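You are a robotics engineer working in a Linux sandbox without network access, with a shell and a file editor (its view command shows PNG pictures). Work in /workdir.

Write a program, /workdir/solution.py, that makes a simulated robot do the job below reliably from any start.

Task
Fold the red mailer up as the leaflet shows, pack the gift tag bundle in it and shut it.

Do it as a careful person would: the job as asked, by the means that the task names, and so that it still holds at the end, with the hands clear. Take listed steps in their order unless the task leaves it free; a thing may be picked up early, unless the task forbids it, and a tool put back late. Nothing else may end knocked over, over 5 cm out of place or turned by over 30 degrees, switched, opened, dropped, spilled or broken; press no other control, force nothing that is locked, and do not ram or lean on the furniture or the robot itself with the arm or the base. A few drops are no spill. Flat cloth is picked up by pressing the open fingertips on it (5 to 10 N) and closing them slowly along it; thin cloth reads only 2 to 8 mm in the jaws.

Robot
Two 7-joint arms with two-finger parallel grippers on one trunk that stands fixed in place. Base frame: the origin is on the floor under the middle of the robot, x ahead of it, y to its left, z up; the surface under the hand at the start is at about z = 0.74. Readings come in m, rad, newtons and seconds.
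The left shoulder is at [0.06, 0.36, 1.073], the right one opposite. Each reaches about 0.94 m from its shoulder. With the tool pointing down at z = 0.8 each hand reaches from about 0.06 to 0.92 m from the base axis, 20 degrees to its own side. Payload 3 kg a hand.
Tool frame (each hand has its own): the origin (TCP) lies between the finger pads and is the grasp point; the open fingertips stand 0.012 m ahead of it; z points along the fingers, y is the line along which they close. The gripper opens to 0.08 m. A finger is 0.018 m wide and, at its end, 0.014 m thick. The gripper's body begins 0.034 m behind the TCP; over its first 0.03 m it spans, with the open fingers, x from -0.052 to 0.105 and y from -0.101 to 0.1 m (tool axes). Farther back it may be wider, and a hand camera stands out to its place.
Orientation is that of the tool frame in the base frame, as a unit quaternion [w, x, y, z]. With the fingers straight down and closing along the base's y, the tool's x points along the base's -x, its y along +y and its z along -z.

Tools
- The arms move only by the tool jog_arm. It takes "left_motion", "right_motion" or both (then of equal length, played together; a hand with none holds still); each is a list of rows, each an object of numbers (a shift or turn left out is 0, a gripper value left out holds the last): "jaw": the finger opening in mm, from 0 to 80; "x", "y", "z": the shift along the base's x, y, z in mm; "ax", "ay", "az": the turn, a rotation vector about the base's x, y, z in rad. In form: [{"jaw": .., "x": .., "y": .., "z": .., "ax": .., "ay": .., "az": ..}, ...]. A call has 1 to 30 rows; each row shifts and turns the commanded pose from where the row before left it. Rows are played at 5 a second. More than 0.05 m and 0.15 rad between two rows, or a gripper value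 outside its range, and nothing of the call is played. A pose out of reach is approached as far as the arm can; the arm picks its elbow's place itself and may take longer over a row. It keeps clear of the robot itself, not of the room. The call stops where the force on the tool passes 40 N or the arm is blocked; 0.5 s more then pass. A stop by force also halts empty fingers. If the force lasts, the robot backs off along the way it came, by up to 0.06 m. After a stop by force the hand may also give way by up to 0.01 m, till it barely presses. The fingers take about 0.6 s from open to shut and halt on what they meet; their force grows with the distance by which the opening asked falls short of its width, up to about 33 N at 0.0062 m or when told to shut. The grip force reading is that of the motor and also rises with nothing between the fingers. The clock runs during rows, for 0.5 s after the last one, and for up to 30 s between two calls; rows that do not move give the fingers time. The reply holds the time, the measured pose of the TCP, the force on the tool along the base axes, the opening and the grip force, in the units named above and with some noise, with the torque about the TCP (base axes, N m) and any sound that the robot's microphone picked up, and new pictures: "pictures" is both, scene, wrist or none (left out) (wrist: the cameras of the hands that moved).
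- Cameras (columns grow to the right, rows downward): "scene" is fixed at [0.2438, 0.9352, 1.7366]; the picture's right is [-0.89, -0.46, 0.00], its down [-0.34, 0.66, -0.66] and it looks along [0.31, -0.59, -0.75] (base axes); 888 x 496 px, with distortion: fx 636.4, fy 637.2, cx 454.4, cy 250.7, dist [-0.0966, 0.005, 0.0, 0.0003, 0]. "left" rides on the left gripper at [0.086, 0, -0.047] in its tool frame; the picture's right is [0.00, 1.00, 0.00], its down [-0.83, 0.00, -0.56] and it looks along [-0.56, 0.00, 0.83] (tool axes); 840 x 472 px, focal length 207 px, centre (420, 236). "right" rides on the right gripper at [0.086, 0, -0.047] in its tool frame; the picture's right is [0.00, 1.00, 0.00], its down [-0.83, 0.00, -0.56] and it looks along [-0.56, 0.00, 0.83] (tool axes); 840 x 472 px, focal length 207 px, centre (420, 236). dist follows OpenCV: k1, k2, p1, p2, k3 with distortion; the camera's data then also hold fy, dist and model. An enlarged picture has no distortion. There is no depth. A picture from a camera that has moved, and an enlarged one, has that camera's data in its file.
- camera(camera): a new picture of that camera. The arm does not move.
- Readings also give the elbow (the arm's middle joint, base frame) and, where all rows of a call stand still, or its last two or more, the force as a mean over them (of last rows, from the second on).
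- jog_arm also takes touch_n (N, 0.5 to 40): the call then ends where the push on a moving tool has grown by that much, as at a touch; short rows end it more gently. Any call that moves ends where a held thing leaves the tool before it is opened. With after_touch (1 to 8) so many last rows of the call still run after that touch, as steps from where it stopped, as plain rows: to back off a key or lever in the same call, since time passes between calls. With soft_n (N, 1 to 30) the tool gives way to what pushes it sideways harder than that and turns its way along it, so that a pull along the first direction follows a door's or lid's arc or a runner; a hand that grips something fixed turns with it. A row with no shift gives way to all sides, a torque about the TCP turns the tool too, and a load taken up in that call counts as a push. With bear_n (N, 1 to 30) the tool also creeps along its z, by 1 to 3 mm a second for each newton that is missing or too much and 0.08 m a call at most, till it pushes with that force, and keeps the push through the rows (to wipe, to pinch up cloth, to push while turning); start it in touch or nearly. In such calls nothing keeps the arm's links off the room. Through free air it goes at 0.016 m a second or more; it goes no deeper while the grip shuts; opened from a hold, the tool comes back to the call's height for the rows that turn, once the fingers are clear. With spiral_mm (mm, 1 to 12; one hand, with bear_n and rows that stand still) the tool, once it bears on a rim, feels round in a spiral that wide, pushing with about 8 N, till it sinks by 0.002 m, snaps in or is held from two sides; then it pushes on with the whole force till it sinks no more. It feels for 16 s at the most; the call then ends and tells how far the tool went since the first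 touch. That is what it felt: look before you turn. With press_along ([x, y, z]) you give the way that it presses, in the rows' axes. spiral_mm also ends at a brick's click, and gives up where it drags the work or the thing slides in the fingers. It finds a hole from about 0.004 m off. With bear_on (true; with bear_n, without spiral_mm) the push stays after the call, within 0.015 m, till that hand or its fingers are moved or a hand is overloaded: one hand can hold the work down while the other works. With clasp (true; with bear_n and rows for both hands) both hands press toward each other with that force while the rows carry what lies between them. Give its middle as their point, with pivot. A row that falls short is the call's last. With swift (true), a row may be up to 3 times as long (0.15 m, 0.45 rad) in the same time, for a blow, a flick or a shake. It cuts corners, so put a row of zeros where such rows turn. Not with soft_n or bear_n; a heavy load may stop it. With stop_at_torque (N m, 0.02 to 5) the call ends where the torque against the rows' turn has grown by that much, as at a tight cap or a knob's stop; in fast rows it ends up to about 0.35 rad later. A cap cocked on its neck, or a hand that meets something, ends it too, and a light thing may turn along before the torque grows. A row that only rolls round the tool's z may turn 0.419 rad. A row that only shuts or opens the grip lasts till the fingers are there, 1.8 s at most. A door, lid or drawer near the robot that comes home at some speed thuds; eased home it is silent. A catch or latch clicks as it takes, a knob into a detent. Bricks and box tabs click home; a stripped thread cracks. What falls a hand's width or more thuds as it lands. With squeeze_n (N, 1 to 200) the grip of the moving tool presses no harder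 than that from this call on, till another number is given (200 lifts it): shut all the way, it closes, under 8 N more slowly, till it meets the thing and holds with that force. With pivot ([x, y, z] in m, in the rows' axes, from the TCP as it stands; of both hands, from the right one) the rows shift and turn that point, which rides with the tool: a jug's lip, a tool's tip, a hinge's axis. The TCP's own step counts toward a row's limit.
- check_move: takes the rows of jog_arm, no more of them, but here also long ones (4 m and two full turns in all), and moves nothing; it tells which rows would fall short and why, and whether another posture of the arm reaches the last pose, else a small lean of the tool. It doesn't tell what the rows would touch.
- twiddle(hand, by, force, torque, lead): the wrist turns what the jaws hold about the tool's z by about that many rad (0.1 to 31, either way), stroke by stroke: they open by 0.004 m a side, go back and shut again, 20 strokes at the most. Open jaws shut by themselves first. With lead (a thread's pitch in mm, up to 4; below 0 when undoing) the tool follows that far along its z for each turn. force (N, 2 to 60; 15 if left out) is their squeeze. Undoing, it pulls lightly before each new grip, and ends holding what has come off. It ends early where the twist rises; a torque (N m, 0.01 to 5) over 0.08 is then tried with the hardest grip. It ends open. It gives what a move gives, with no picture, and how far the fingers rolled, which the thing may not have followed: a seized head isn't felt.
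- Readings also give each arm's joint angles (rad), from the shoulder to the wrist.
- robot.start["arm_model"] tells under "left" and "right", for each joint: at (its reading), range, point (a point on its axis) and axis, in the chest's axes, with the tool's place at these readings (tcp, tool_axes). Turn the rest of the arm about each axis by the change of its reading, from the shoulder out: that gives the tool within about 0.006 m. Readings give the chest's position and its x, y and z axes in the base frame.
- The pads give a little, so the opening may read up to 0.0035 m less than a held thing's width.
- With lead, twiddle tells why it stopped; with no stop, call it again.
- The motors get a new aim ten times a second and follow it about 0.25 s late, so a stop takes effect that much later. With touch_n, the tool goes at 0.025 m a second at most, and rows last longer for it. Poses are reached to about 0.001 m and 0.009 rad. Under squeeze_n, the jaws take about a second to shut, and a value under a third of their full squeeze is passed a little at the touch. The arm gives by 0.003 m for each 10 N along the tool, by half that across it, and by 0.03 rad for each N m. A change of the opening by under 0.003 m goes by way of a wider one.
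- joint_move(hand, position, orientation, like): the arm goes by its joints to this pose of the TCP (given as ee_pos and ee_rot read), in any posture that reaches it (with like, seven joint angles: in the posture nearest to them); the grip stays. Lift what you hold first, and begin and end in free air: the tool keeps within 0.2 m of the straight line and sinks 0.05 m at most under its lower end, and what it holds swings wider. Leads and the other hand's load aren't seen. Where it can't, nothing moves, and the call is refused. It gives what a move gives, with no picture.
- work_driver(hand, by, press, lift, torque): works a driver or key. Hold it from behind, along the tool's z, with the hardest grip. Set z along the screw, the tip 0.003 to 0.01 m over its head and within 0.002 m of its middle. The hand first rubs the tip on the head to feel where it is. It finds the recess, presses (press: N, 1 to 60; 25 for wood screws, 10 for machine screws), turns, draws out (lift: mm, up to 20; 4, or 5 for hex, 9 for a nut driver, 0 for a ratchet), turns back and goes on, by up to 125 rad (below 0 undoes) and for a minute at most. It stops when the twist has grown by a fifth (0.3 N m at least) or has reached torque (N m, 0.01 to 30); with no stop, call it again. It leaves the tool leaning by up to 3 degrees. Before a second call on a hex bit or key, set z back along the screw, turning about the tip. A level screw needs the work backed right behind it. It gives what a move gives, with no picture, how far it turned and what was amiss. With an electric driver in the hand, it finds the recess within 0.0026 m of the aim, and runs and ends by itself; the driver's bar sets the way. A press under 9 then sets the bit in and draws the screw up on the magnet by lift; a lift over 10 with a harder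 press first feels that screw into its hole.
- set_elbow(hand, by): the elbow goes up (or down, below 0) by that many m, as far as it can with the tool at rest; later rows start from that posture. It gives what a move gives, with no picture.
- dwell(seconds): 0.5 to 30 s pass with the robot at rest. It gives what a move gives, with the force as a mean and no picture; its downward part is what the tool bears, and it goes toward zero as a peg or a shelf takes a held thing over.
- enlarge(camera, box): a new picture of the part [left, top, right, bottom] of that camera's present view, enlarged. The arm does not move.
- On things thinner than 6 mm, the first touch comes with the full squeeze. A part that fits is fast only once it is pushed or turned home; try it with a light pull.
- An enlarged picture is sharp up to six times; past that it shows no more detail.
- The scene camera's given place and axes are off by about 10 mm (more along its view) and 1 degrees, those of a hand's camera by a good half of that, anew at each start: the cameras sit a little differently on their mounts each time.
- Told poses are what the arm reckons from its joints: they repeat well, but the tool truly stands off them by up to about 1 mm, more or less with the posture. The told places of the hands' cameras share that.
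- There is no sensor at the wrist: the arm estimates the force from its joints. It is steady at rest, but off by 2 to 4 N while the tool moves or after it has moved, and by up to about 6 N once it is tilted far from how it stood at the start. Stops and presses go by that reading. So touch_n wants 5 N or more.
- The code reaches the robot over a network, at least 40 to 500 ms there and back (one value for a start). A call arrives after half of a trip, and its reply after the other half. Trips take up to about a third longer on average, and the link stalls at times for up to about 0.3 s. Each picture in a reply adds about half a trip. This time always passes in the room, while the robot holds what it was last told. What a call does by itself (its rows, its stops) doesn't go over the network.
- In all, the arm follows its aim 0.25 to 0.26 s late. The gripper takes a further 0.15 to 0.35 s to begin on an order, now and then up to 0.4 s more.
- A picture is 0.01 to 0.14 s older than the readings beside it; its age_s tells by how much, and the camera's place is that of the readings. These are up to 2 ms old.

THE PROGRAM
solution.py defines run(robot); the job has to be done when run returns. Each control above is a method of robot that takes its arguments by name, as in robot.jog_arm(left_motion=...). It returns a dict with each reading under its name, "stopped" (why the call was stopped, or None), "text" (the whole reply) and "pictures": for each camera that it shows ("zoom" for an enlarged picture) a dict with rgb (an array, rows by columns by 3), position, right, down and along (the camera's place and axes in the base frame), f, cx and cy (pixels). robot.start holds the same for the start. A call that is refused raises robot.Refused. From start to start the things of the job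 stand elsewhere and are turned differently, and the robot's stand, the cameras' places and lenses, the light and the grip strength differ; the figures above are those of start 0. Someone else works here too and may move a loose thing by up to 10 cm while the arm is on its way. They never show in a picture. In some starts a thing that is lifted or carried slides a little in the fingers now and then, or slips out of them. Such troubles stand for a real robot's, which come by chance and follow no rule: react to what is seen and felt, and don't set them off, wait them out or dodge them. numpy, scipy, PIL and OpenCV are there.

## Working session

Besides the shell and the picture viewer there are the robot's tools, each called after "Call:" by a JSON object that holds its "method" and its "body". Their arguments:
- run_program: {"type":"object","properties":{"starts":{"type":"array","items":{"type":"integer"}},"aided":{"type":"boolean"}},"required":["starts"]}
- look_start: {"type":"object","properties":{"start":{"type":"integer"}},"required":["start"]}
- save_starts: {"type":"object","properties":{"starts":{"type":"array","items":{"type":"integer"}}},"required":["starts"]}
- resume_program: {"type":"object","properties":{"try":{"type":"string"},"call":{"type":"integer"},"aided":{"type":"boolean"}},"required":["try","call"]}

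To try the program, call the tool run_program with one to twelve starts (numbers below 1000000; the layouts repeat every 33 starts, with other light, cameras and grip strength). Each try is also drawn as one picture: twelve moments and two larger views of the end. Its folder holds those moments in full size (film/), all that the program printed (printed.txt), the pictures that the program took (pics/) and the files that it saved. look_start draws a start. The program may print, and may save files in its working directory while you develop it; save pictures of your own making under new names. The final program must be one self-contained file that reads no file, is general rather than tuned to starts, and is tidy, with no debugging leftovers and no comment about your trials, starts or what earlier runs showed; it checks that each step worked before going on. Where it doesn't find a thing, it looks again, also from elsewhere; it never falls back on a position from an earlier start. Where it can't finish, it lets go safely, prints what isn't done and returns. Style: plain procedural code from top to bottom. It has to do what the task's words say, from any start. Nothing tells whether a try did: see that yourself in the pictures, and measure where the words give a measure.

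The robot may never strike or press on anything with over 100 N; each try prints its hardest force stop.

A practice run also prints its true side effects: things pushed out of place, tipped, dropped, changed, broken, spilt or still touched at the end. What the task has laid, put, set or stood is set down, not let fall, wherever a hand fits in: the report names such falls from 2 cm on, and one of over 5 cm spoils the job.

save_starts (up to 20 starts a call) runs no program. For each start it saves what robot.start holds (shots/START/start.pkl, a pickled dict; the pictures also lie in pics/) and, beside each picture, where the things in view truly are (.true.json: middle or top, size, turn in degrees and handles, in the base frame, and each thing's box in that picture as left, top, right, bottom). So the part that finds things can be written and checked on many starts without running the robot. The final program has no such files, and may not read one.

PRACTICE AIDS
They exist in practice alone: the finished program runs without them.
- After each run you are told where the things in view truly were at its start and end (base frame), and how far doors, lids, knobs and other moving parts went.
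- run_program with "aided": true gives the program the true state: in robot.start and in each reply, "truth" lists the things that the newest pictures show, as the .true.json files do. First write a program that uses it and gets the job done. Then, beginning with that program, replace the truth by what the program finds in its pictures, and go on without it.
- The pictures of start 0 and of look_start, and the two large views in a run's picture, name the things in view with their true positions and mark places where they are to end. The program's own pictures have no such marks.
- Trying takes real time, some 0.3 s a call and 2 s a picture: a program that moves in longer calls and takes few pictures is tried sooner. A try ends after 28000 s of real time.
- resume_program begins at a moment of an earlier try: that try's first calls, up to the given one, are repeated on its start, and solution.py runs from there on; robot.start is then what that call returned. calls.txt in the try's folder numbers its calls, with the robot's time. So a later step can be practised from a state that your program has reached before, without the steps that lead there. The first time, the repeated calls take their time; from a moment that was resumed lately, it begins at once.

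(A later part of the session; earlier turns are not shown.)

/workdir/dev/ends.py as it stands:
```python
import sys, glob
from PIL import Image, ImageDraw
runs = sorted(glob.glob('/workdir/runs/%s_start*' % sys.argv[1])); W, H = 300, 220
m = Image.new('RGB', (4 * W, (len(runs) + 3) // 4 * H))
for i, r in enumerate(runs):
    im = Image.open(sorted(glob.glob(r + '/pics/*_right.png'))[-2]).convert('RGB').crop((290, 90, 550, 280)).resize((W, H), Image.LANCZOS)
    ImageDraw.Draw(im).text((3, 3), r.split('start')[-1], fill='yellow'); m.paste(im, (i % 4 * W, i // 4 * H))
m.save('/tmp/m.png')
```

Call:
{"method": "run_program", "body": {"starts": [213,215,216,218,219,220,221,222,223,224,225,226]}}

```text
start 213: the program ran to its end; ended at 784 s after 334 calls; force stops 1, the hardest at 40 N; side effects: none; picture: runs/102_start213/film.png
truly, at the start (base frame, m): red mailer middle [0.595, 0.052, 0.741], turned -17.0 degrees; gift tag bundle middle [0.664, -0.204, 0.751], turned 82.0 degrees; red mailer inside top [0.596, 0.056, 0.742], turned -17.0 degrees; red mailer left back ear middle [0.515, 0.156, 0.741], turned to 0.0 degrees (shut 90.0, open 0.0); red mailer left lid wing middle [0.549, 0.231, 0.741], turned to 0.0 degrees (shut 90.0, open 0.0); red mailer left outer wall middle [0.489, 0.084, 0.741], turned to -0.0 degrees (shut 90.0, open 0.0); red mailer left wall top middle [0.463, 0.092, 0.741], turned to 0.0 degrees (shut 90.0, open 0.0); red mailer back wall middle [0.618, 0.127, 0.741], turned to -0.0 degrees (shut 90.0, open 0.0); red mailer left inner wall middle [0.437, 0.1, 0.741], turned to 0.0 degrees (shut 90.0, open 0.0); red mailer lid middle [0.64, 0.201, 0.741], turned to -0.0 degrees (shut 90.0, open 0.0); red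 mailer front wall middle [0.572, -0.023, 0.741], turned to 0.0 degrees (shut 90.0, open 0.0); red mailer right front ear middle [0.675, -0.053, 0.741], turned to -0.0 degrees (shut 90.0, open 0.0); red mailer tuck flap middle [0.662, 0.272, 0.741], turned to -0.0 degrees (shut 90.0, open 0.0); red mailer left front ear middle [0.471, 0.009, 0.741], turned to -0.0 degrees (shut 90.0, open 0.0); red mailer right lid wing middle [0.733, 0.175, 0.741], turned to 0.0 degrees (shut 90.0, open 0.0); red mailer right back ear middle [0.719, 0.094, 0.741], turned to 0.0 degrees (shut 90.0, open 0.0)
truly, at the end (base frame, m): red mailer middle [0.56, 0.016, 0.741], turned 0.0 degrees; gift tag bundle middle [0.564, 0.02, 0.753], turned 89.0 degrees; red mailer inside top [0.56, 0.02, 0.742], turned 0.0 degrees; brush tree middle [0.612, 0.735, 0.78], turned -90.0 degrees; brush tree middle [0.697, 0.725, 0.78], turned -90.0 degrees; lamp post middle [0.517, 0.755, 0.778], turned -90.0 degrees; red mailer front wall middle [0.56, -0.038, 0.766], turned to 89.1 degrees (shut 90.0, open 0.0); red mailer tuck flap middle [0.56, -0.036, 0.765], turned to 88.6 degrees (shut 90.0, open 0.0); red mailer right front ear middle [0.643, -0.015, 0.765], turned to 89.5 degrees (shut 90.0, open 0.0); red mailer right wall top middle [0.644, 0.015, 0.791], turned to 87.6 degrees (shut 90.0, open 0.0); red mailer lid middle [0.56, 0.016, 0.789], turned to 90.9 degrees (shut 90.0, open 0.0); red mailer right lid wing middle [0.634, 0.014, 0.771], turned to 99.8 degrees (shut 90.0, open 0.0); red mailer right inner wall middle [0.641, 0.015, 0.767], turned to 91.6 degrees (shut 90.0, open 0.0); red mailer right outer wall middle [0.646, 0.015, 0.766], turned to 89.5 degrees (shut 90.0, open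 0.0); little snowman middle [0.497, 0.845, 0.77], turned -90.0 degrees; red mailer left front ear middle [0.476, -0.014, 0.765], turned to 89.5 degrees (shut 90.0, open 0.0)
truly, parts that move: red mailer left back ear turns from 90 (shut) to 0 (open) degrees: 0 at the start, -32.4 to 151.4 on the way, 89.5 at the end; red mailer left lid wing turns from 90 (shut) to 0 (open) degrees: 0 at the start, 0 to 172 on the way, 100.1 at the end; red mailer left outer wall turns from 90 (shut) to 0 (open) degrees: -0 at the start, -0 to 90.4 on the way, 89.5 at the end; red mailer left wall top turns from 90 (shut) to 0 (open) degrees: 0 at the start, 0 to 102.4 on the way, 91.1 at the end; red mailer back wall turns from 90 (shut) to 0 (open) degrees: -0 at the start, -0.3 to 154.1 on the way, 91.3 at the end; red mailer left inner wall turns from 90 (shut) to 0 (open) degrees: 0 at the start, 0 to 106.9 on the way, 88 at the end; red mailer lid turns from 90 (shut) to 0 (open) degrees: -0 at the start, -41.7 to 90.9 on the way, 90.9 at the end; red mailer front wall turns from 90 (shut) to 0 (open) degrees: 0 at the start, 0 to 161.3 on the way, 89.1 at the end
The mailer is folded, packed and shut.

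start 215: the program ran to its end; ended at 824 s after 336 calls; force stops 0; side effects: none; picture: runs/102_start215/film.png
truly, at the start (base frame, m): red mailer middle [0.654, 0.069, 0.741], turned -44.0 degrees; gift tag bundle middle [0.831, -0.132, 0.751], turned -99.0 degrees; red mailer inside top [0.657, 0.072, 0.742], turned -44.0 degrees; red mailer right front ear middle [0.677, -0.06, 0.741], turned to -0.0 degrees (shut 90.0, open 0.0); red mailer front wall middle [0.6, 0.013, 0.741], turned to 0.0 degrees (shut 90.0, open 0.0); red mailer right inner wall middle [0.773, -0.046, 0.741], turned to 0.0 degrees (shut 90.0, open 0.0); red mailer right wall top middle [0.754, -0.027, 0.741], turned to 0.0 degrees (shut 90.0, open 0.0); red mailer left back ear middle [0.631, 0.198, 0.741], turned to 0.0 degrees (shut 90.0, open 0.0); red mailer right outer wall middle [0.734, -0.008, 0.741], turned to -0.0 degrees (shut 90.0, open 0.0); red mailer left lid wing middle [0.694, 0.249, 0.741], turned to 0.0 degrees (shut 90.0, open 0.0); red mailer left inner wall middle [0.535, 0.183, 0.741], turned to 0.0 degrees (shut 90.0, open 0.0); red mailer left wall top middle [0.554, 0.165, 0.741], turned to 0.0 degrees (shut 90.0, open 0.0); red mailer left outer wall middle [0.574, 0.146, 0.741], turned to -0.0 degrees (shut 90.0, open 0.0); red mailer back wall middle [0.709, 0.125, 0.741], turned to -0.0 degrees (shut 90.0, open 0.0); red mailer lid middle [0.762, 0.181, 0.741], turned to -0.0 degrees (shut 90.0, open 0.0); red mailer tuck flap middle [0.814, 0.234, 0.741], turned to -0.0 degrees (shut 90.0, open 0.0)
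truly, at the end (base frame, m): red mailer middle [0.613, 0.017, 0.741], turned -1.0 degrees; gift tag bundle middle [0.613, 0.02, 0.753], turned -91.0 degrees; red mailer inside top [0.613, 0.021, 0.742], turned -1.0 degrees; reindeer hind leg middle [0.652, -0.539, 0.754], turned -90.0 degrees; brush tree middle [0.662, 0.785, 0.78], turned -90.0 degrees; reindeer foreleg middle [0.652, -0.597, 0.754], turned -90.0 degrees; lamp post middle [0.567, 0.805, 0.778], turned -90.0 degrees; brush tree middle [0.747, 0.775, 0.78], turned -90.0 degrees; red mailer front wall middle [0.613, -0.037, 0.766], turned to 89.9 degrees (shut 90.0, open 0.0); red mailer tuck flap middle [0.613, -0.035, 0.765], turned to 87.7 degrees (shut 90.0, open 0.0); ribbed rest middle [0.652, -0.625, 0.746], turned 0.0 degrees; red mailer right front ear middle [0.697, -0.015, 0.764], turned to 89.5 degrees (shut 90.0, open 0.0); red mailer left front ear middle [0.529, -0.013, 0.764], turned to 89.5 degrees (shut 90.0, open 0.0); reindeer hind leg middle [0.652, -0.653, 0.754], turned -90.0 degrees; red mailer lid middle [0.613, 0.017, 0.789], turned to 91.7 degrees (shut 90.0, open 0.0); red mailer right wall top middle [0.697, 0.016, 0.791], turned to 88.7 degrees (shut 90.0, open 0.0)
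truly, parts that move: red mailer right front ear turns from 90 (shut) to 0 (open) degrees: -0 at the start, -70.8 to 161 on the way, 89.5 at the end; red mailer front wall turns from 90 (shut) to 0 (open) degrees: 0 at the start, 0 to 161.2 on the way, 89.9 at the end; red mailer right inner wall turns from 90 (shut) to 0 (open) degrees: 0 at the start, 0 to 103.9 on the way, 90.5 at the end; red mailer right wall top turns from 90 (shut) to 0 (open) degrees: 0 at the start, 0 to 95 on the way, 88.7 at the end; red mailer left back ear turns from 90 (shut) to 0 (open) degrees: 0 at the start, -28.2 to 147 on the way, 89.5 at the end; red mailer right outer wall turns from 90 (shut) to 0 (open) degrees: -0 at the start, -0 to 90.5 on the way, 89.5 at the end; red mailer left lid wing turns from 90 (shut) to 0 (open) degrees: 0 at the start, 0 to 172 on the way, 100.8 at the end; red mailer left inner wall turns from 90 (shut) to 0 (open) degrees: 0 at the start, 0 to 109.8 on the way, 91.5 at the end
The mailer is folded, packed and shut.

start 216: the program ran to its end; ended at 807 s after 345 calls; force stops 0; side effects: none; picture: runs/102_start216/film.png
truly, at the start (base frame, m): red mailer middle [0.67, 0.179, 0.741], turned -34.0 degrees; gift tag bundle middle [0.847, -0.064, 0.751], turned -34.0 degrees; red mailer inside top [0.672, 0.183, 0.742], turned -34.0 degrees; red mailer left inner wall middle [0.533, 0.272, 0.741], turned to 0.0 degrees (shut 90.0, open 0.0); red mailer left back ear middle [0.625, 0.303, 0.741], turned to 0.0 degrees (shut 90.0, open 0.0); red mailer left wall top middle [0.556, 0.257, 0.741], turned to 0.0 degrees (shut 90.0, open 0.0); red mailer left lid wing middle [0.68, 0.364, 0.741], turned to 0.0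 degrees (shut 90.0, open 0.0); red mailer left outer wall middle [0.578, 0.242, 0.741], turned to -0.0 degrees (shut 90.0, open 0.0); red mailer left front ear middle [0.538, 0.176, 0.741], turned to -0.0 degrees (shut 90.0, open 0.0); red mailer back wall middle [0.714, 0.244, 0.741], turned to -0.0 degrees (shut 90.0, open 0.0); reindeer hind leg middle [0.702, -0.604, 0.754], turned -90.0 degrees; reindeer foreleg middle [0.702, -0.547, 0.754], turned -90.0 degrees; red mailer lid middle [0.758, 0.308, 0.741], turned to -0.0 degrees (shut 90.0, open 0.0); ribbed rest middle [0.702, -0.575, 0.746], turned 0.0 degrees; reindeer foreleg middle [0.702, -0.661, 0.754], turned -90.0 degrees; reindeer hind leg middle [0.702, -0.49, 0.754], turned -90.0 degrees
truly, at the end (base frame, m): red mailer middle [0.662, 0.015, 0.741], turned 0.0 degrees; gift tag bundle middle [0.665, 0.02, 0.753], turned 90.0 degrees; red mailer inside top [0.662, 0.019, 0.742], turned 0.0 degrees; reindeer hind leg middle [0.702, -0.49, 0.754], turned -90.0 degrees; reindeer foreleg middle [0.702, -0.547, 0.754], turned -90.0 degrees; ribbed rest middle [0.702, -0.575, 0.746], turned 0.0 degrees; red mailer front wall middle [0.662, -0.039, 0.766], turned to 89.2 degrees (shut 90.0, open 0.0); reindeer hind leg middle [0.702, -0.604, 0.754], turned -90.0 degrees; red mailer tuck flap middle [0.662, -0.036, 0.765], turned to 88.5 degrees (shut 90.0, open 0.0); red mailer left front ear middle [0.578, -0.015, 0.765], turned to 89.5 degrees (shut 90.0, open 0.0); red mailer lid middle [0.662, 0.015, 0.789], turned to 91.0 degrees (shut 90.0, open 0.0); brush tree middle [0.712, 0.835, 0.78], turned -90.0 degrees; red mailer left wall top middle [0.578, 0.015, 0.791], turned to 89.0 degrees (shut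 90.0, open 0.0); red mailer right front ear middle [0.746, -0.015, 0.765], turned to 89.5 degrees (shut 90.0, open 0.0); lamp post middle [0.617, 0.855, 0.778], turned -90.0 degrees; red mailer left lid wing middle [0.588, 0.014, 0.771], turned to 99.7 degrees (shut 90.0, open 0.0)
truly, parts that move: red mailer left inner wall turns from 90 (shut) to 0 (open) degrees: 0 at the start, 0 to 107.3 on the way, 90.2 at the end; red mailer left back ear turns from 90 (shut) to 0 (open) degrees: 0 at the start, -29.4 to 148.9 on the way, 89.5 at the end; red mailer left wall top turns from 90 (shut) to 0 (open) degrees: 0 at the start, 0 to 99.3 on the way, 89 at the end; red mailer left lid wing turns from 90 (shut) to 0 (open) degrees: 0 at the start, 0 to 172 on the way, 99.7 at the end; red mailer left outer wall turns from 90 (shut) to 0 (open) degrees: -0 at the start, -0 to 90.5 on the way, 89.5 at the end; red mailer left front ear turns from 90 (shut) to 0 (open) degrees: -0 at the start, -71.8 to 162.3 on the way, 89.5 at the end; red mailer back wall turns from 90 (shut) to 0 (open) degrees: -0 at the start, -0.1 to 153.4 on the way, 91.3 at the end; red mailer lid turns from 90 (shut) to 0 (open) degrees: -0 at the start, -41.6 to 91 on the way, 91 at the end
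The mailer is folded, packed and shut.

start 218: the program ran to its end; ended at 763 s after 336 calls; force stops 1, the hardest at 40 N; side effects: none; picture: runs/102_start218/film.png
truly, at the start (base frame, m): red mailer middle [0.618, -0.087, 0.741], turned -16.0 degrees; gift tag bundle middle [0.629, -0.283, 0.751], turned -47.0 degrees; red mailer inside top [0.619, -0.083, 0.742], turned -16.0 degrees; red mailer left back ear middle [0.537, 0.017, 0.741], turned to 0.0 degrees (shut 90.0, open 0.0); red mailer left inner wall middle [0.459, -0.04, 0.741], turned to 0.0 degrees (shut 90.0, open 0.0); red mailer left lid wing middle [0.57, 0.092, 0.741], turned to 0.0 degrees (shut 90.0, open 0.0); red mailer left wall top middle [0.485, -0.048, 0.741], turned to 0.0 degrees (shut 90.0, open 0.0); red mailer left outer wall middle [0.511, -0.055, 0.741], turned to -0.0 degrees (shut 90.0, open 0.0); red mailer back wall middle [0.64, -0.011, 0.741], turned to -0.0 degrees (shut 90.0, open 0.0); red mailer lid middle [0.662, 0.063, 0.741], turned to -0.0 degrees (shut 90.0, open 0.0); red mailer left front ear middle [0.494, -0.131, 0.741], turned to -0.0 degrees (shut 90.0, open 0.0); red mailer tuck flap middle [0.683, 0.134, 0.741], turned to -0.0 degrees (shut 90.0, open 0.0); red mailer front wall middle [0.596, -0.162, 0.741], turned to 0.0 degrees (shut 90.0, open 0.0); red mailer right lid wing middle [0.754, 0.038, 0.741], turned to 0.0 degrees (shut 90.0, open 0.0); red mailer right back ear middle [0.742, -0.043, 0.741], turned to 0.0 degrees (shut 90.0, open 0.0); reindeer hind leg middle [0.602, -0.59, 0.754], turned -90.0 degrees
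truly, at the end (base frame, m): red mailer middle [0.564, 0.016, 0.741], turned 0.0 degrees; gift tag bundle middle [0.566, 0.019, 0.753], turned 88.0 degrees; red mailer inside top [0.564, 0.02, 0.742], turned 0.0 degrees; brush tree middle [0.612, 0.735, 0.78], turned -90.0 degrees; brush tree middle [0.697, 0.725, 0.78], turned -90.0 degrees; lamp post middle [0.517, 0.755, 0.778], turned -90.0 degrees; reindeer hind leg middle [0.602, -0.59, 0.754], turned -90.0 degrees; red mailer front wall middle [0.564, -0.038, 0.766], turned to 89.1 degrees (shut 90.0, open 0.0); red mailer tuck flap middle [0.564, -0.036, 0.765], turned to 88.6 degrees (shut 90.0, open 0.0); red mailer right front ear middle [0.647, -0.015, 0.765], turned to 89.5 degrees (shut 90.0, open 0.0); reindeer foreleg middle [0.602, -0.647, 0.754], turned -90.0 degrees; red mailer right wall top middle [0.647, 0.016, 0.791], turned to 87.9 degrees (shut 90.0, open 0.0); red mailer lid middle [0.564, 0.016, 0.789], turned to 90.9 degrees (shut 90.0, open 0.0); red mailer right lid wing middle [0.638, 0.015, 0.771], turned to 99.9 degrees (shut 90.0, open 0.0); red mailer right inner wall middle [0.644, 0.016, 0.767], turned to 91.2 degrees (shut 90.0, open 0.0); red mailer right outer wall middle [0.65, 0.016, 0.766], turned to 89.5 degrees (shut 90.0, open 0.0)
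truly, parts that move: red mailer left back ear turns from 90 (shut) to 0 (open) degrees: 0 at the start, -27.5 to 149.7 on the way, 89.5 at the end; red mailer left inner wall turns from 90 (shut) to 0 (open) degrees: 0 at the start, 0 to 108.6 on the way, 90.9 at the end; red mailer left lid wing turns from 90 (shut) to 0 (open) degrees: 0 at the start, 0 to 172 on the way, 99.5 at the end; red mailer left wall top turns from 90 (shut) to 0 (open) degrees: 0 at the start, 0 to 88.5 on the way, 88.2 at the end; red mailer left outer wall turns from 90 (shut) to 0 (open) degrees: -0 at the start, -0 to 90.5 on the way, 89.5 at the end; red mailer back wall turns from 90 (shut) to 0 (open) degrees: -0 at the start, -0.2 to 152.8 on the way, 91.3 at the end; red mailer lid turns from 90 (shut) to 0 (open) degrees: -0 at the start, -40.2 to 90.9 on the way, 90.9 at the end; red mailer left front ear turns from 90 (shut) to 0 (open) degrees: -0 at the start, -61.9 to 161.4 on the way, 89.5 at the end
The mailer is folded, packed and shut.

start 219: the program ran to its end; ended at 787 s after 341 calls; force stops 1, the hardest at 40 N; side effects: none; picture: runs/102_start219/film.png
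truly, at the start (base frame, m): red mailer middle [0.689, 0.185, 0.741], turned -30.0 degrees; gift tag bundle middle [0.765, -0.018, 0.751], turned 25.0 degrees; red mailer inside top [0.691, 0.188, 0.742], turned -30.0 degrees; red mailer left inner wall middle [0.545, 0.266, 0.741], turned to 0.0 degrees (shut 90.0, open 0.0); red mailer left wall top middle [0.569, 0.253, 0.741], turned to 0.0 degrees (shut 90.0, open 0.0); red mailer left back ear middle [0.634, 0.304, 0.741], turned to 0.0 degrees (shut 90.0, open 0.0); red mailer left outer wall middle [0.592, 0.24, 0.741], turned to -0.0 degrees (shut 90.0, open 0.0); red mailer left lid wing middle [0.684, 0.369, 0.741], turned to 0.0 degrees (shut 90.0, open 0.0); red mailer left front ear middle [0.558, 0.171, 0.741], turned to -0.0 degrees (shut 90.0, open 0.0); red mailer front wall middle [0.65, 0.117, 0.741], turned to 0.0 degrees (shut 90.0, open 0.0); red mailer back wall middle [0.728, 0.253, 0.741], turned to -0.0 degrees (shut 90.0, open 0.0); red mailer lid middle [0.766, 0.32, 0.741], turned to -0.0 degrees (shut 90.0, open 0.0); red mailer right front ear middle [0.743, 0.065, 0.741], turned to -0.0 degrees (shut 90.0, open 0.0); red mailer tuck flap middle [0.803, 0.384, 0.741], turned to -0.0 degrees (shut 90.0, open 0.0); red mailer right outer wall middle [0.785, 0.13, 0.741], turned to -0.0 degrees (shut 90.0, open 0.0); red mailer right wall top middle [0.809, 0.116, 0.741], turned to 0.0 degrees (shut 90.0, open 0.0)
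truly, at the end (base frame, m): red mailer middle [0.617, 0.018, 0.741], turned 0.0 degrees; gift tag bundle middle [0.616, 0.018, 0.753], turned 90.0 degrees; red mailer inside top [0.617, 0.022, 0.742], turned 0.0 degrees; reindeer hind leg middle [0.652, -0.44, 0.754], turned -90.0 degrees; reindeer foreleg middle [0.652, -0.497, 0.754], turned -90.0 degrees; ribbed rest middle [0.652, -0.525, 0.746], turned 0.0 degrees; reindeer hind leg middle [0.652, -0.554, 0.754], turned -90.0 degrees; reindeer foreleg middle [0.652, -0.611, 0.754], turned -90.0 degrees; red mailer front wall middle [0.617, -0.035, 0.766], turned to 89.4 degrees (shut 90.0, open 0.0); red mailer tuck flap middle [0.617, -0.033, 0.765], turned to 88.3 degrees (shut 90.0, open 0.0); red mailer right front ear middle [0.7, -0.012, 0.765], turned to 89.5 degrees (shut 90.0, open 0.0); red mailer left front ear middle [0.533, -0.013, 0.765], turned to 89.5 degrees (shut 90.0, open 0.0); red mailer lid middle [0.617, 0.019, 0.789], turned to 91.2 degrees (shut 90.0, open 0.0); red mailer right wall top middle [0.7, 0.019, 0.791], turned to 89.2 degrees (shut 90.0, open 0.0); red mailer left wall top middle [0.533, 0.018, 0.791], turned to 88.0 degrees (shut 90.0, open 0.0); red mailer right lid wing middle [0.691, 0.018, 0.771], turned to 100.3 degrees (shut 90.0, open 0.0)
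truly, parts that move: red mailer left inner wall turns from 90 (shut) to 0 (open) degrees: 0 at the start, -0.1 to 107.5 on the way, 91.2 at the end; red mailer left wall top turns from 90 (shut) to 0 (open) degrees: 0 at the start, 0 to 88.3 on the way, 88 at the end; red mailer left back ear turns from 90 (shut) to 0 (open) degrees: 0 at the start, -27.5 to 148.8 on the way, 89.5 at the end; red mailer left outer wall turns from 90 (shut) to 0 (open) degrees: -0 at the start, -0 to 90.5 on the way, 89.5 at the end; red mailer left lid wing turns from 90 (shut) to 0 (open) degrees: 0 at the start, 0 to 172 on the way, 100.3 at the end; red mailer left front ear turns from 90 (shut) to 0 (open) degrees: -0 at the start, -53.1 to 159.9 on the way, 89.5 at the end; red mailer front wall turns from 90 (shut) to 0 (open) degrees: 0 at the start, 0 to 155.9 on the way, 89.4 at the end; red mailer back wall turns from 90 (shut) to 0 (open) degrees: -0 at the start, -0 to 152.9 on the way, 91.1 at the end
The mailer is folded, packed and shut.

start 220: the program ran to its end; ended at 727 s after 338 calls; force stops 2, the hardest at 40 N; side effects: none; picture: runs/102_start220/film.png
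truly, at the start (base frame, m): red mailer middle [0.586, 0.066, 0.741], turned 68.0 degrees; gift tag bundle middle [0.73, -0.16, 0.751], turned -162.0 degrees; red mailer inside top [0.583, 0.068, 0.742], turned 68.0 degrees; red mailer right back ear middle [0.555, 0.194, 0.741], turned to 0.0 degrees (shut 90.0, open 0.0); red mailer right wall top middle [0.638, 0.195, 0.741], turned to 0.0 degrees (shut 90.0, open 0.0); red mailer right inner wall middle [0.648, 0.219, 0.741], turned to 0.0 degrees (shut 90.0, open 0.0); red mailer right outer wall middle [0.628, 0.169, 0.741], turned to -0.0 degrees (shut 90.0, open 0.0); red mailer left inner wall middle [0.524, -0.087, 0.741], turned to 0.0 degrees (shut 90.0, open 0.0); red mailer right lid wing middle [0.476, 0.215, 0.741], turned to 0.0 degrees (shut 90.0, open 0.0); red mailer left wall top middle [0.534, -0.062, 0.741], turned to 0.0 degrees (shut 90.0, open 0.0); red mailer right front ear middle [0.698, 0.136, 0.741], turned to -0.0 degrees (shut 90.0, open 0.0); red mailer back wall middle [0.513, 0.096, 0.741], turned to -0.0 degrees (shut 90.0, open 0.0); red mailer left front ear middle [0.618, -0.061, 0.741], turned to -0.0 degrees (shut 90.0, open 0.0); red mailer left outer wall middle [0.545, -0.036, 0.741], turned to -0.0 degrees (shut 90.0, open 0.0); red mailer lid middle [0.442, 0.125, 0.741], turned to -0.0 degrees (shut 90.0, open 0.0); red mailer front wall middle [0.659, 0.037, 0.741], turned to 0.0 degrees (shut 90.0, open 0.0)
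truly, at the end (base frame, m): red mailer middle [0.563, 0.016, 0.741], turned 0.0 degrees; gift tag bundle middle [0.562, 0.017, 0.753], turned -90.0 degrees; red mailer inside top [0.564, 0.02, 0.742], turned 0.0 degrees; reindeer hind leg middle [0.602, -0.54, 0.754], turned -90.0 degrees; brush tree middle [0.612, 0.785, 0.78], turned -90.0 degrees; brush tree middle [0.697, 0.775, 0.78], turned -90.0 degrees; lamp post middle [0.517, 0.805, 0.778], turned -90.0 degrees; red mailer front wall middle [0.563, -0.037, 0.766], turned to 89.4 degrees (shut 90.0, open 0.0); red mailer tuck flap middle [0.563, -0.035, 0.765], turned to 88.2 degrees (shut 90.0, open 0.0); ribbed rest middle [0.602, -0.625, 0.746], turned 0.0 degrees; red mailer right front ear middle [0.647, -0.015, 0.765], turned to 89.5 degrees (shut 90.0, open 0.0); red mailer right wall top middle [0.647, 0.016, 0.791], turned to 88.1 degrees (shut 90.0, open 0.0); red mailer lid middle [0.563, 0.017, 0.789], turned to 91.3 degrees (shut 90.0, open 0.0); red mailer right lid wing middle [0.638, 0.015, 0.771], turned to 98.6 degrees (shut 90.0, open 0.0); red mailer right inner wall middle [0.644, 0.016, 0.767], turned to 91.1 degrees (shut 90.0, open 0.0); red mailer right outer wall middle [0.65, 0.016, 0.766], turned to 89.5 degrees (shut 90.0, open 0.0)
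truly, parts that move: red mailer right back ear turns from 90 (shut) to 0 (open) degrees: 0 at the start, -12 to 151.6 on the way, 89.5 at the end; red mailer right wall top turns from 90 (shut) to 0 (open) degrees: 0 at the start, 0 to 95.8 on the way, 88.1 at the end; red mailer right inner wall turns from 90 (shut) to 0 (open) degrees: 0 at the start, 0 to 105.1 on the way, 91.1 at the end; red mailer right outer wall turns from 90 (shut) to 0 (open) degrees: -0 at the start, -0 to 90.3 on the way, 89.5 at the end; red mailer left inner wall turns from 90 (shut) to 0 (open) degrees: 0 at the start, 0 to 111.8 on the way, 92.6 at the end; red mailer right lid wing turns from 90 (shut) to 0 (open) degrees: 0 at the start, 0 to 172 on the way, 98.6 at the end; red mailer left wall top turns from 90 (shut) to 0 (open) degrees: 0 at the start, 0 to 88.2 on the way, 86.6 at the end; red mailer right front ear turns from 90 (shut) to 0 (open) degrees: -0 at the start, -70.1 to 160.5 on the way, 89.5 at the end
The mailer is folded, packed and shut.

start 221: the program ran to its end; ended at 734 s after 319 calls; force stops 1, the hardest at 40 N; side effects: none; picture: runs/102_start221/film.png
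truly, at the start (base frame, m): red mailer middle [0.644, -0.004, 0.741], turned -49.0 degrees; gift tag bundle middle [0.845, -0.224, 0.751], turned 98.0 degrees; red mailer inside top [0.647, -0.001, 0.742], turned -49.0 degrees; red mailer left inner wall middle [0.535, 0.121, 0.741], turned to 0.0 degrees (shut 90.0, open 0.0); red mailer left back ear middle [0.632, 0.127, 0.741], turned to 0.0 degrees (shut 90.0, open 0.0); red mailer right front ear middle [0.656, -0.135, 0.741], turned to -0.0 degrees (shut 90.0, open 0.0); red mailer left wall top middle [0.553, 0.101, 0.741], turned to 0.0 degrees (shut 90.0, open 0.0); red mailer left lid wing middle [0.7, 0.172, 0.741], turned to 0.0 degrees (shut 90.0, open 0.0); red mailer left outer wall middle [0.571, 0.08, 0.741], turned to -0.0 degrees (shut 90.0, open 0.0); reindeer hind leg middle [0.702, -0.539, 0.754], turned -90.0 degrees; red mailer front wall middle [0.585, -0.055, 0.741], turned to 0.0 degrees (shut 90.0, open 0.0); red mailer left front ear middle [0.516, 0.026, 0.741], turned to -0.0 degrees (shut 90.0, open 0.0); reindeer foreleg middle [0.702, -0.597, 0.754], turned -90.0 degrees; red mailer right inner wall middle [0.752, -0.128, 0.741], turned to 0.0 degrees (shut 90.0, open 0.0); red mailer back wall middle [0.703, 0.048, 0.741], turned to -0.0 degrees (shut 90.0, open 0.0); red mailer right wall top middle [0.734, -0.108, 0.741], turned to 0.0 degrees (shut 90.0, open 0.0)
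truly, at the end (base frame, m): red mailer middle [0.657, 0.014, 0.741], turned 0.0 degrees; gift tag bundle middle [0.657, 0.016, 0.753], turned -90.0 degrees; red mailer inside top [0.657, 0.018, 0.742], turned 0.0 degrees; reindeer hind leg middle [0.702, -0.539, 0.754], turned -90.0 degrees; lamp post middle [0.617, 0.805, 0.778], turned -90.0 degrees; brush tree middle [0.712, 0.785, 0.78], turned -90.0 degrees; reindeer foreleg middle [0.702, -0.597, 0.754], turned -90.0 degrees; red mailer front wall middle [0.657, -0.04, 0.766], turned to 89.4 degrees (shut 90.0, open 0.0); red mailer tuck flap middle [0.658, -0.037, 0.765], turned to 88.2 degrees (shut 90.0, open 0.0); brush tree middle [0.797, 0.775, 0.78], turned -90.0 degrees; red mailer left front ear middle [0.574, -0.017, 0.765], turned to 89.5 degrees (shut 90.0, open 0.0); ribbed rest middle [0.702, -0.625, 0.746], turned 0.0 degrees; red mailer lid middle [0.657, 0.014, 0.789], turned to 91.3 degrees (shut 90.0, open 0.0); red mailer right front ear middle [0.741, -0.016, 0.765], turned to 89.5 degrees (shut 90.0, open 0.0); red mailer left wall top middle [0.573, 0.014, 0.791], turned to 89.0 degrees (shut 90.0, open 0.0); reindeer hind leg middle [0.702, -0.653, 0.754], turned -90.0 degrees
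truly, parts that move: red mailer left inner wall turns from 90 (shut) to 0 (open) degrees: 0 at the start, 0 to 109.2 on the way, 90.1 at the end; red mailer left back ear turns from 90 (shut) to 0 (open) degrees: 0 at the start, -27.8 to 152.2 on the way, 89.5 at the end; red mailer right front ear turns from 90 (shut) to 0 (open) degrees: -0 at the start, -54.3 to 158.4 on the way, 89.5 at the end; red mailer left wall top turns from 90 (shut) to 0 (open) degrees: 0 at the start, 0 to 100.5 on the way, 89 at the end; red mailer left lid wing turns from 90 (shut) to 0 (open) degrees: 0 at the start, 0 to 172 on the way, 101.3 at the end; red mailer left outer wall turns from 90 (shut) to 0 (open) degrees: -0 at the start, -0 to 90.5 on the way, 89.5 at the end; red mailer front wall turns from 90 (shut) to 0 (open) degrees: 0 at the start, 0 to 156.3 on the way, 89.4 at the end; red mailer left front ear turns from 90 (shut) to 0 (open) degrees: -0 at the start, -54.3 to 159.8 on the way, 89.5 at the end
The mailer is folded, packed and shut.

start 222: the program ran to its end; ended at 751 s after 346 calls; force stops 0; side effects: none; picture: runs/102_start222/film.png
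truly, at the start (base frame, m): red mailer middle [0.675, 0.006, 0.741], turned 16.0 degrees; gift tag bundle middle [0.714, -0.203, 0.751], turned 148.0 degrees; red mailer inside top [0.674, 0.01, 0.742], turned 16.0 degrees; red mailer tuck flap middle [0.612, 0.228, 0.741], turned to -0.0 degrees (shut 90.0, open 0.0); red mailer lid middle [0.632, 0.156, 0.741], turned to -0.0 degrees (shut 90.0, open 0.0); red mailer left lid wing middle [0.539, 0.132, 0.741], turned to 0.0 degrees (shut 90.0, open 0.0); red mailer back wall middle [0.653, 0.082, 0.741], turned to -0.0 degrees (shut 90.0, open 0.0); red mailer left back ear middle [0.552, 0.051, 0.741], turned to 0.0 degrees (shut 90.0, open 0.0); red mailer right lid wing middle [0.724, 0.185, 0.741], turned to 0.0 degrees (shut 90.0, open 0.0); red mailer left front ear middle [0.594, -0.097, 0.741], turned to -0.0 degrees (shut 90.0, open 0.0); red mailer right back ear middle [0.756, 0.11, 0.741], turned to 0.0 degrees (shut 90.0, open 0.0); red mailer left outer wall middle [0.569, -0.024, 0.741], turned to -0.0 degrees (shut 90.0, open 0.0); red mailer left wall top middle [0.542, -0.032, 0.741], turned to 0.0 degrees (shut 90.0, open 0.0); red mailer left inner wall middle [0.516, -0.039, 0.741], turned to 0.0 degrees (shut 90.0, open 0.0); red mailer right outer wall middle [0.782, 0.037, 0.741], turned to -0.0 degrees (shut 90.0, open 0.0); red mailer right wall top middle [0.808, 0.045, 0.741], turned to 0.0 degrees (shut 90.0, open 0.0)
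truly, at the end (base frame, m): red mailer middle [0.61, 0.015, 0.741], turned 0.0 degrees; gift tag bundle middle [0.611, 0.02, 0.753], turned -90.0 degrees; red mailer inside top [0.61, 0.019, 0.742], turned 0.0 degrees; brush tree middle [0.662, 0.685, 0.78], turned -90.0 degrees; lamp post middle [0.567, 0.705, 0.778], turned -90.0 degrees; brush tree middle [0.747, 0.675, 0.78], turned -90.0 degrees; little snowman middle [0.547, 0.795, 0.77], turned -90.0 degrees; red mailer front wall middle [0.61, -0.039, 0.766], turned to 89.2 degrees (shut 90.0, open 0.0); red mailer tuck flap middle [0.61, -0.037, 0.765], turned to 88.4 degrees (shut 90.0, open 0.0); red mailer right front ear middle [0.693, -0.016, 0.765], turned to 89.5 degrees (shut 90.0, open 0.0); red mailer left front ear middle [0.526, -0.015, 0.765], turned to 89.5 degrees (shut 90.0, open 0.0); red mailer lid middle [0.61, 0.015, 0.789], turned to 91.1 degrees (shut 90.0, open 0.0); red mailer right wall top middle [0.694, 0.015, 0.791], turned to 88.2 degrees (shut 90.0, open 0.0); red mailer right lid wing middle [0.685, 0.014, 0.771], turned to 98.6 degrees (shut 90.0, open 0.0); red mailer left wall top middle [0.526, 0.016, 0.791], turned to 88.5 degrees (shut 90.0, open 0.0); red mailer right inner wall middle [0.691, 0.015, 0.767], turned to 91.1 degrees (shut 90.0, open 0.0)
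truly, parts that move: red mailer tuck flap turns from 90 (shut) to 0 (open) degrees: -0 at the start, -1 to 109.4 on the way, 88.4 at the end; red mailer lid turns from 90 (shut) to 0 (open) degrees: -0 at the start, -41.6 to 91.1 on the way, 91.1 at the end; red mailer left lid wing turns from 90 (shut) to 0 (open) degrees: 0 at the start, 0 to 172 on the way, 99.5 at the end; red mailer back wall turns from 90 (shut) to 0 (open) degrees: -0 at the start, -0.1 to 153.7 on the way, 91.2 at the end; red mailer left back ear turns from 90 (shut) to 0 (open) degrees: 0 at the start, -30.7 to 150.2 on the way, 89.5 at the end; red mailer right lid wing turns from 90 (shut) to 0 (open) degrees: 0 at the start, -1.3 to 172 on the way, 98.6 at the end; red mailer left front ear turns from 90 (shut) to 0 (open) degrees: -0 at the start, -58.2 to 162.8 on the way, 89.5 at the end; red mailer right back ear turns from 90 (shut) to 0 (open) degrees: 0 at the start, -12.4 to 150.3 on the way, 89.5 at the end
The mailer is folded, packed and shut.

start 223: the program ran to its end; ended at 802 s after 354 calls; force stops 0; side effects: none; picture: runs/102_start223/film.png
truly, at the start (base frame, m): red mailer middle [0.552, 0.117, 0.741], turned 114.0 degrees; gift tag bundle middle [0.713, -0.109, 0.751], turned 83.0 degrees; red mailer inside top [0.549, 0.115, 0.742], turned 114.0 degrees; red mailer right inner wall middle [0.484, 0.267, 0.741], turned to 0.0 degrees (shut 90.0, open 0.0); red mailer right wall top middle [0.495, 0.243, 0.741], turned to 0.0 degrees (shut 90.0, open 0.0); red mailer right outer wall middle [0.507, 0.218, 0.741], turned to -0.0 degrees (shut 90.0, open 0.0); red mailer right back ear middle [0.438, 0.182, 0.741], turned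 to 0.0 degrees (shut 90.0, open 0.0); red mailer right front ear middle [0.579, 0.246, 0.741], turned to -0.0 degrees (shut 90.0, open 0.0); red mailer right lid wing middle [0.369, 0.139, 0.741], turned to 0.0 degrees (shut 90.0, open 0.0); red mailer back wall middle [0.481, 0.084, 0.741], turned to -0.0 degrees (shut 90.0, open 0.0); red mailer front wall middle [0.624, 0.149, 0.741], turned to 0.0 degrees (shut 90.0, open 0.0); red mailer lid middle [0.41, 0.052, 0.741], turned to -0.0 degrees (shut 90.0, open 0.0); red mailer left inner wall middle [0.621, -0.034, 0.741], turned to 0.0 degrees (shut 90.0, open 0.0); red mailer left wall top middle [0.61, -0.009, 0.741], turned to 0.0 degrees (shut 90.0, open 0.0); red mailer left outer wall middle [0.598, 0.016, 0.741], turned to -0.0 degrees (shut 90.0, open 0.0); red mailer tuck flap middle [0.343, 0.022, 0.741], turned to -0.0 degrees (shut 90.0, open 0.0)
truly, at the end (base frame, m): red mailer middle [0.513, 0.017, 0.741], turned 0.0 degrees; gift tag bundle middle [0.512, 0.024, 0.753], turned 91.0 degrees; red mailer inside top [0.513, 0.021, 0.742], turned 0.0 degrees; reindeer hind leg middle [0.552, -0.439, 0.754], turned -90.0 degrees; reindeer foreleg middle [0.552, -0.497, 0.754], turned -90.0 degrees; ribbed rest middle [0.552, -0.525, 0.746], turned 0.0 degrees; reindeer hind leg middle [0.552, -0.553, 0.754], turned -90.0 degrees; red mailer front wall middle [0.513, -0.037, 0.766], turned to 89.2 degrees (shut 90.0, open 0.0); red mailer tuck flap middle [0.514, -0.035, 0.765], turned to 88.4 degrees (shut 90.0, open 0.0); red mailer right front ear middle [0.597, -0.014, 0.765], turned to 89.5 degrees (shut 90.0, open 0.0); red mailer right wall top middle [0.597, 0.017, 0.791], turned to 89.8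 degrees (shut 90.0, open 0.0); red mailer right lid wing middle [0.588, 0.016, 0.771], turned to 99.2 degrees (shut 90.0, open 0.0); red mailer right outer wall middle [0.599, 0.017, 0.766], turned to 89.5 degrees (shut 90.0, open 0.0); red mailer right inner wall middle [0.594, 0.017, 0.767], turned to 89.3 degrees (shut 90.0, open 0.0); red mailer lid middle [0.513, 0.017, 0.789], turned to 91.1 degrees (shut 90.0, open 0.0); brush tree middle [0.647, 0.875, 0.78], turned -90.0 degrees
truly, parts that move: red mailer right inner wall turns from 90 (shut) to 0 (open) degrees: 0 at the start, -0.2 to 108.3 on the way, 89.3 at the end; red mailer right wall top turns from 90 (shut) to 0 (open) degrees: 0 at the start, -0.2 to 101.8 on the way, 89.8 at the end; red mailer right outer wall turns from 90 (shut) to 0 (open) degrees: -0 at the start, -0 to 90.4 on the way, 89.5 at the end; red mailer right back ear turns from 90 (shut) to 0 (open) degrees: 0 at the start, -12.4 to 150.1 on the way, 89.5 at the end; red mailer right front ear turns from 90 (shut) to 0 (open) degrees: -0 at the start, -69.1 to 161.9 on the way, 89.5 at the end; red mailer right lid wing turns from 90 (shut) to 0 (open) degrees: 0 at the start, -1.1 to 172 on the way, 99.2 at the end; red mailer back wall turns from 90 (shut) to 0 (open) degrees: -0 at the start, -0.1 to 153.7 on the way, 91.2 at the end; red mailer front wall turns from 90 (shut) to 0 (open) degrees: 0 at the start, -0.6 to 160.8 on the way, 89.2 at the end
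The mailer is folded, packed and shut.

start 224: the program ran to its end; ended at 816 s after 339 calls; force stops 0; side effects: none; picture: runs/102_start224/film.png
truly, at the start (base frame, m): red mailer middle [0.586, 0.178, 0.741], turned 9.0 degrees; gift tag bundle middle [0.67, -0.147, 0.751], turned -121.0 degrees; red mailer inside top [0.585, 0.182, 0.742], turned 9.0 degrees; red mailer left lid wing middle [0.468, 0.32, 0.741], turned to 0.0 degrees (shut 90.0, open 0.0); red mailer lid middle [0.563, 0.332, 0.741], turned to -0.0 degrees (shut 90.0, open 0.0); red mailer left back ear middle [0.469, 0.238, 0.741], turned to 0.0 degrees (shut 90.0, open 0.0); red mailer tuck flap middle [0.552, 0.406, 0.741], turned to -0.0 degrees (shut 90.0, open 0.0); red mailer back wall middle [0.574, 0.256, 0.741], turned to -0.0 degrees (shut 90.0, open 0.0); red mailer left front ear middle [0.492, 0.086, 0.741], turned to -0.0 degrees (shut 90.0, open 0.0); red mailer left outer wall middle [0.476, 0.162, 0.741], turned to -0.0 degrees (shut 90.0, open 0.0); red mailer front wall middle [0.598, 0.101, 0.741], turned to 0.0 degrees (shut 90.0, open 0.0); red mailer left wall top middle [0.449, 0.157, 0.741], turned to 0.0 degrees (shut 90.0, open 0.0); red mailer right lid wing middle [0.657, 0.348, 0.741], turned to 0.0 degrees (shut 90.0, open 0.0); red mailer left inner wall middle [0.423, 0.153, 0.741], turned to 0.0 degrees (shut 90.0, open 0.0); red mailer right back ear middle [0.68, 0.27, 0.741], turned to 0.0 degrees (shut 90.0, open 0.0); red mailer right front ear middle [0.703, 0.118, 0.741], turned to -0.0 degrees (shut 90.0, open 0.0)
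truly, at the end (base frame, m): red mailer middle [0.514, 0.017, 0.741], turned 0.0 degrees; gift tag bundle middle [0.514, 0.021, 0.753], turned -91.0 degrees; red mailer inside top [0.514, 0.021, 0.742], turned 0.0 degrees; reindeer hind leg middle [0.552, -0.489, 0.754], turned -90.0 degrees; reindeer foreleg middle [0.552, -0.547, 0.754], turned -90.0 degrees; ribbed rest middle [0.552, -0.575, 0.746], turned 0.0 degrees; reindeer hind leg middle [0.552, -0.603, 0.754], turned -90.0 degrees; brush tree middle [0.647, 0.825, 0.78], turned -90.0 degrees; red mailer front wall middle [0.514, -0.037, 0.766], turned to 89.3 degrees (shut 90.0, open 0.0); red mailer tuck flap middle [0.514, -0.035, 0.765], turned to 88.3 degrees (shut 90.0, open 0.0); red mailer right front ear middle [0.598, -0.014, 0.765], turned to 89.5 degrees (shut 90.0, open 0.0); brush tree middle [0.562, 0.835, 0.78], turned -90.0 degrees; red mailer right wall top middle [0.598, 0.017, 0.791], turned to 88.9 degrees (shut 90.0, open 0.0); red mailer right lid wing middle [0.588, 0.015, 0.771], turned to 100.2 degrees (shut 90.0, open 0.0); red mailer right outer wall middle [0.6, 0.017, 0.766], turned to 89.5 degrees (shut 90.0, open 0.0); red mailer right inner wall middle [0.595, 0.017, 0.767], turned to 90.2 degrees (shut 90.0, open 0.0)
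truly, parts that move: red mailer left lid wing turns from 90 (shut) to 0 (open) degrees: 0 at the start, 0 to 172 on the way, 99.9 at the end; red mailer lid turns from 90 (shut) to 0 (open) degrees: -0 at the start, -41.2 to 91.1 on the way, 91.1 at the end; red mailer left back ear turns from 90 (shut) to 0 (open) degrees: 0 at the start, -33.8 to 151.2 on the way, 89.5 at the end; red mailer tuck flap turns from 90 (shut) to 0 (open) degrees: -0 at the start, -0.2 to 110.1 on the way, 88.3 at the end; red mailer back wall turns from 90 (shut) to 0 (open) degrees: -0 at the start, -0.1 to 154.5 on the way, 91.1 at the end; red mailer left front ear turns from 90 (shut) to 0 (open) degrees: -0 at the start, -70.8 to 158.1 on the way, 89.5 at the end; red mailer left outer wall turns from 90 (shut) to 0 (open) degrees: -0 at the start, -0 to 90.3 on the way, 89.5 at the end; red mailer front wall turns from 90 (shut) to 0 (open) degrees: 0 at the start, -0.1 to 160.9 on the way, 89.3 at the end
The mailer is folded, packed and shut.

start 225: the program ran to its end; ended at 807 s after 317 calls; force stops 0; side effects: none; picture: runs/102_start225/film.png
truly, at the start (base frame, m): red mailer middle [0.623, -0.002, 0.741], turned -93.0 degrees; gift tag bundle middle [0.718, -0.264, 0.751], turned -164.0 degrees; red mailer inside top [0.627, -0.002, 0.742], turned -93.0 degrees; red mailer right inner wall middle [0.615, -0.167, 0.741], turned to 0.0 degrees (shut 90.0, open 0.0); red mailer right wall top middle [0.617, -0.14, 0.741], turned to 0.0 degrees (shut 90.0, open 0.0); red mailer right front ear middle [0.541, -0.104, 0.741], turned to -0.0 degrees (shut 90.0, open 0.0); red mailer right outer wall middle [0.618, -0.113, 0.741],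 turned to -0.0 degrees (shut 90.0, open 0.0); red mailer left inner wall middle [0.632, 0.163, 0.741], turned to 0.0 degrees (shut 90.0, open 0.0); red mailer left wall top middle [0.63, 0.136, 0.741], turned to 0.0 degrees (shut 90.0, open 0.0); red mailer left outer wall middle [0.629, 0.109, 0.741], turned to -0.0 degrees (shut 90.0, open 0.0); red mailer left front ear middle [0.552, 0.108, 0.741], turned to -0.0 degrees (shut 90.0, open 0.0); red mailer right back ear middle [0.695, -0.112, 0.741], turned to 0.0 degrees (shut 90.0, open 0.0); red mailer left back ear middle [0.706, 0.101, 0.741], turned to 0.0 degrees (shut 90.0, open 0.0); red mailer front wall middle [0.545, 0.002, 0.741], turned to 0.0 degrees (shut 90.0, open 0.0); red mailer back wall middle [0.702, -0.006, 0.741], turned to -0.0 degrees (shut 90.0, open 0.0); red mailer left lid wing middle [0.786, 0.086, 0.741], turned to 0.0 degrees (shut 90.0, open 0.0)
truly, at the end (base frame, m): red mailer middle [0.614, 0.013, 0.741], turned 0.0 degrees; gift tag bundle middle [0.615, 0.017, 0.753], turned -90.0 degrees; red mailer inside top [0.614, 0.017, 0.742], turned 0.0 degrees; brush tree middle [0.662, 0.685, 0.78], turned -90.0 degrees; lamp post middle [0.567, 0.705, 0.778], turned -90.0 degrees; brush tree middle [0.747, 0.675, 0.78], turned -90.0 degrees; little snowman middle [0.547, 0.795, 0.77], turned -90.0 degrees; red mailer front wall middle [0.614, -0.041, 0.766], turned to 89.2 degrees (shut 90.0, open 0.0); red mailer tuck flap middle [0.614, -0.039, 0.765], turned to 88.4 degrees (shut 90.0, open 0.0); reindeer hind leg middle [0.652, -0.64, 0.754], turned -90.0 degrees; red mailer right front ear middle [0.697, -0.018, 0.765], turned to 89.5 degrees (shut 90.0, open 0.0);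 red mailer left front ear middle [0.53, -0.017, 0.765], turned to 89.5 degrees (shut 90.0, open 0.0); red mailer lid middle [0.614, 0.013, 0.789], turned to 91.1 degrees (shut 90.0, open 0.0); red mailer right wall top middle [0.698, 0.013, 0.791], turned to 87.5 degrees (shut 90.0, open 0.0); red mailer right lid wing middle [0.688, 0.012, 0.771], turned to 100.4 degrees (shut 90.0, open 0.0); red mailer left wall top middle [0.53, 0.014, 0.791], turned to 88.3 degrees (shut 90.0, open 0.0)
truly, parts that move: red mailer right inner wall turns from 90 (shut) to 0 (open) degrees: 0 at the start, 0 to 108.4 on the way, 91.7 at the end; red mailer right wall top turns from 90 (shut) to 0 (open) degrees: 0 at the start, 0 to 102 on the way, 87.5 at the end; red mailer right front ear turns from 90 (shut) to 0 (open) degrees: -0 at the start, -70 to 159.2 on the way, 89.5 at the end; red mailer right outer wall turns from 90 (shut) to 0 (open) degrees: -0 at the start, -0 to 90.5 on the way, 89.5 at the end; red mailer left inner wall turns from 90 (shut) to 0 (open) degrees: 0 at the start, 0 to 104.5 on the way, 90.9 at the end; red mailer left wall top turns from 90 (shut) to 0 (open) degrees: 0 at the start, -0.1 to 94.9 on the way, 88.3 at the end; red mailer left outer wall turns from 90 (shut) to 0 (open) degrees: -0 at the start, -0.2 to 90.5 on the way, 89.5 at the end; red mailer left front ear turns from 90 (shut) to 0 (open) degrees: -0 at the start, -71.7 to 159.1 on the way, 89.5 at the end
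The mailer is folded, packed and shut.

start 226: the program ran to its end; ended at 709 s after 317 calls; force stops 0; side effects: none; picture: runs/102_start226/film.png
truly, at the start (base frame, m): red mailer middle [0.621, 0.175, 0.741], turned -87.0 degrees; gift tag bundle middle [0.712, -0.157, 0.751], turned -124.0 degrees; red mailer inside top [0.625, 0.175, 0.742], turned -87.0 degrees; red mailer left front ear middle [0.539, 0.278, 0.741], turned to -0.0 degrees (shut 90.0, open 0.0); red mailer left outer wall middle [0.615, 0.286, 0.741], turned to -0.0 degrees (shut 90.0, open 0.0); red mailer left wall top middle [0.614, 0.313, 0.741], turned to 0.0 degrees (shut 90.0, open 0.0); red mailer left inner wall middle [0.613, 0.34, 0.741], turned to 0.0 degrees (shut 90.0, open 0.0); red mailer front wall middle [0.542, 0.171, 0.741], turned to 0.0 degrees (shut 90.0, open 0.0); red mailer right inner wall middle [0.628, 0.01, 0.741], turned to 0.0 degrees (shut 90.0, open 0.0); red mailer left back ear middle [0.692, 0.285, 0.741], turned to 0.0 degrees (shut 90.0, open 0.0); red mailer right wall top middle [0.627, 0.037, 0.741], turned to 0.0 degrees (shut 90.0, open 0.0); red mailer right front ear middle [0.549, 0.065, 0.741], turned to -0.0 degrees (shut 90.0, open 0.0); red mailer right outer wall middle [0.626, 0.064, 0.741], turned to -0.0 degrees (shut 90.0, open 0.0); red mailer back wall middle [0.699, 0.178, 0.741], turned to -0.0 degrees (shut 90.0, open 0.0); red mailer right back ear middle [0.702, 0.072, 0.741], turned to 0.0 degrees (shut 90.0, open 0.0); red mailer left lid wing middle [0.774, 0.278, 0.741], turned to 0.0 degrees (shut 90.0, open 0.0)
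truly, at the end (base frame, m): red mailer middle [0.613, 0.017, 0.741], turned -1.0 degrees; gift tag bundle middle [0.613, 0.021, 0.753], turned -92.0 degrees; red mailer inside top [0.613, 0.021, 0.742], turned -1.0 degrees; reindeer hind leg middle [0.652, -0.54, 0.754], turned -90.0 degrees; brush tree middle [0.662, 0.785, 0.78], turned -90.0 degrees; reindeer foreleg middle [0.652, -0.597, 0.754], turned -90.0 degrees; lamp post middle [0.567, 0.805, 0.778], turned -90.0 degrees; brush tree middle [0.747, 0.775, 0.78], turned -90.0 degrees; red mailer front wall middle [0.611, -0.037, 0.766], turned to 89.2 degrees (shut 90.0, open 0.0); red mailer tuck flap middle [0.612, -0.035, 0.765], turned to 88.4 degrees (shut 90.0, open 0.0); ribbed rest middle [0.652, -0.625, 0.746], turned 0.0 degrees; red mailer right front ear middle [0.696, -0.016, 0.765], turned to 89.5 degrees (shut 90.0, open 0.0); red mailer lid middle [0.613, 0.017, 0.789], turned to 91.0 degrees (shut 90.0, open 0.0); red mailer left front ear middle [0.528, -0.011, 0.765], turned to 89.5 degrees (shut 90.0, open 0.0); red mailer right wall top middle [0.696, 0.015, 0.791], turned to 89.4 degrees (shut 90.0, open 0.0); red mailer right lid wing middle [0.687, 0.014, 0.771], turned to 99.2 degrees (shut 90.0, open 0.0)
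truly, parts that move: red mailer left front ear turns from 90 (shut) to 0 (open) degrees: -0 at the start, -71.6 to 159.8 on the way, 89.5 at the end; red mailer left outer wall turns from 90 (shut) to 0 (open) degrees: -0 at the start, -0 to 90.5 on the way, 89.5 at the end; red mailer left wall top turns from 90 (shut) to 0 (open) degrees: 0 at the start, -0.4 to 89 on the way, 87.4 at the end; red mailer left inner wall turns from 90 (shut) to 0 (open) degrees: 0 at the start, 0 to 116.4 on the way, 91.7 at the end; red mailer front wall turns from 90 (shut) to 0 (open) degrees: 0 at the start, -0.2 to 161.2 on the way, 89.2 at the end; red mailer right inner wall turns from 90 (shut) to 0 (open) degrees: 0 at the start, 0 to 107.9 on the way, 89.8 at the end; red mailer left back ear turns from 90 (shut) to 0 (open) degrees: 0 at the start, -27.5 to 146.7 on the way, 89.5 at the end; red mailer right wall top turns from 90 (shut) to 0 (open) degrees: 0 at the start, 0 to 94.7 on the way, 89.4 at the end
The mailer is folded, packed and shut.
```

```bash
cd /workdir && python dev/ends.py 102
```

```text
(no output)
```

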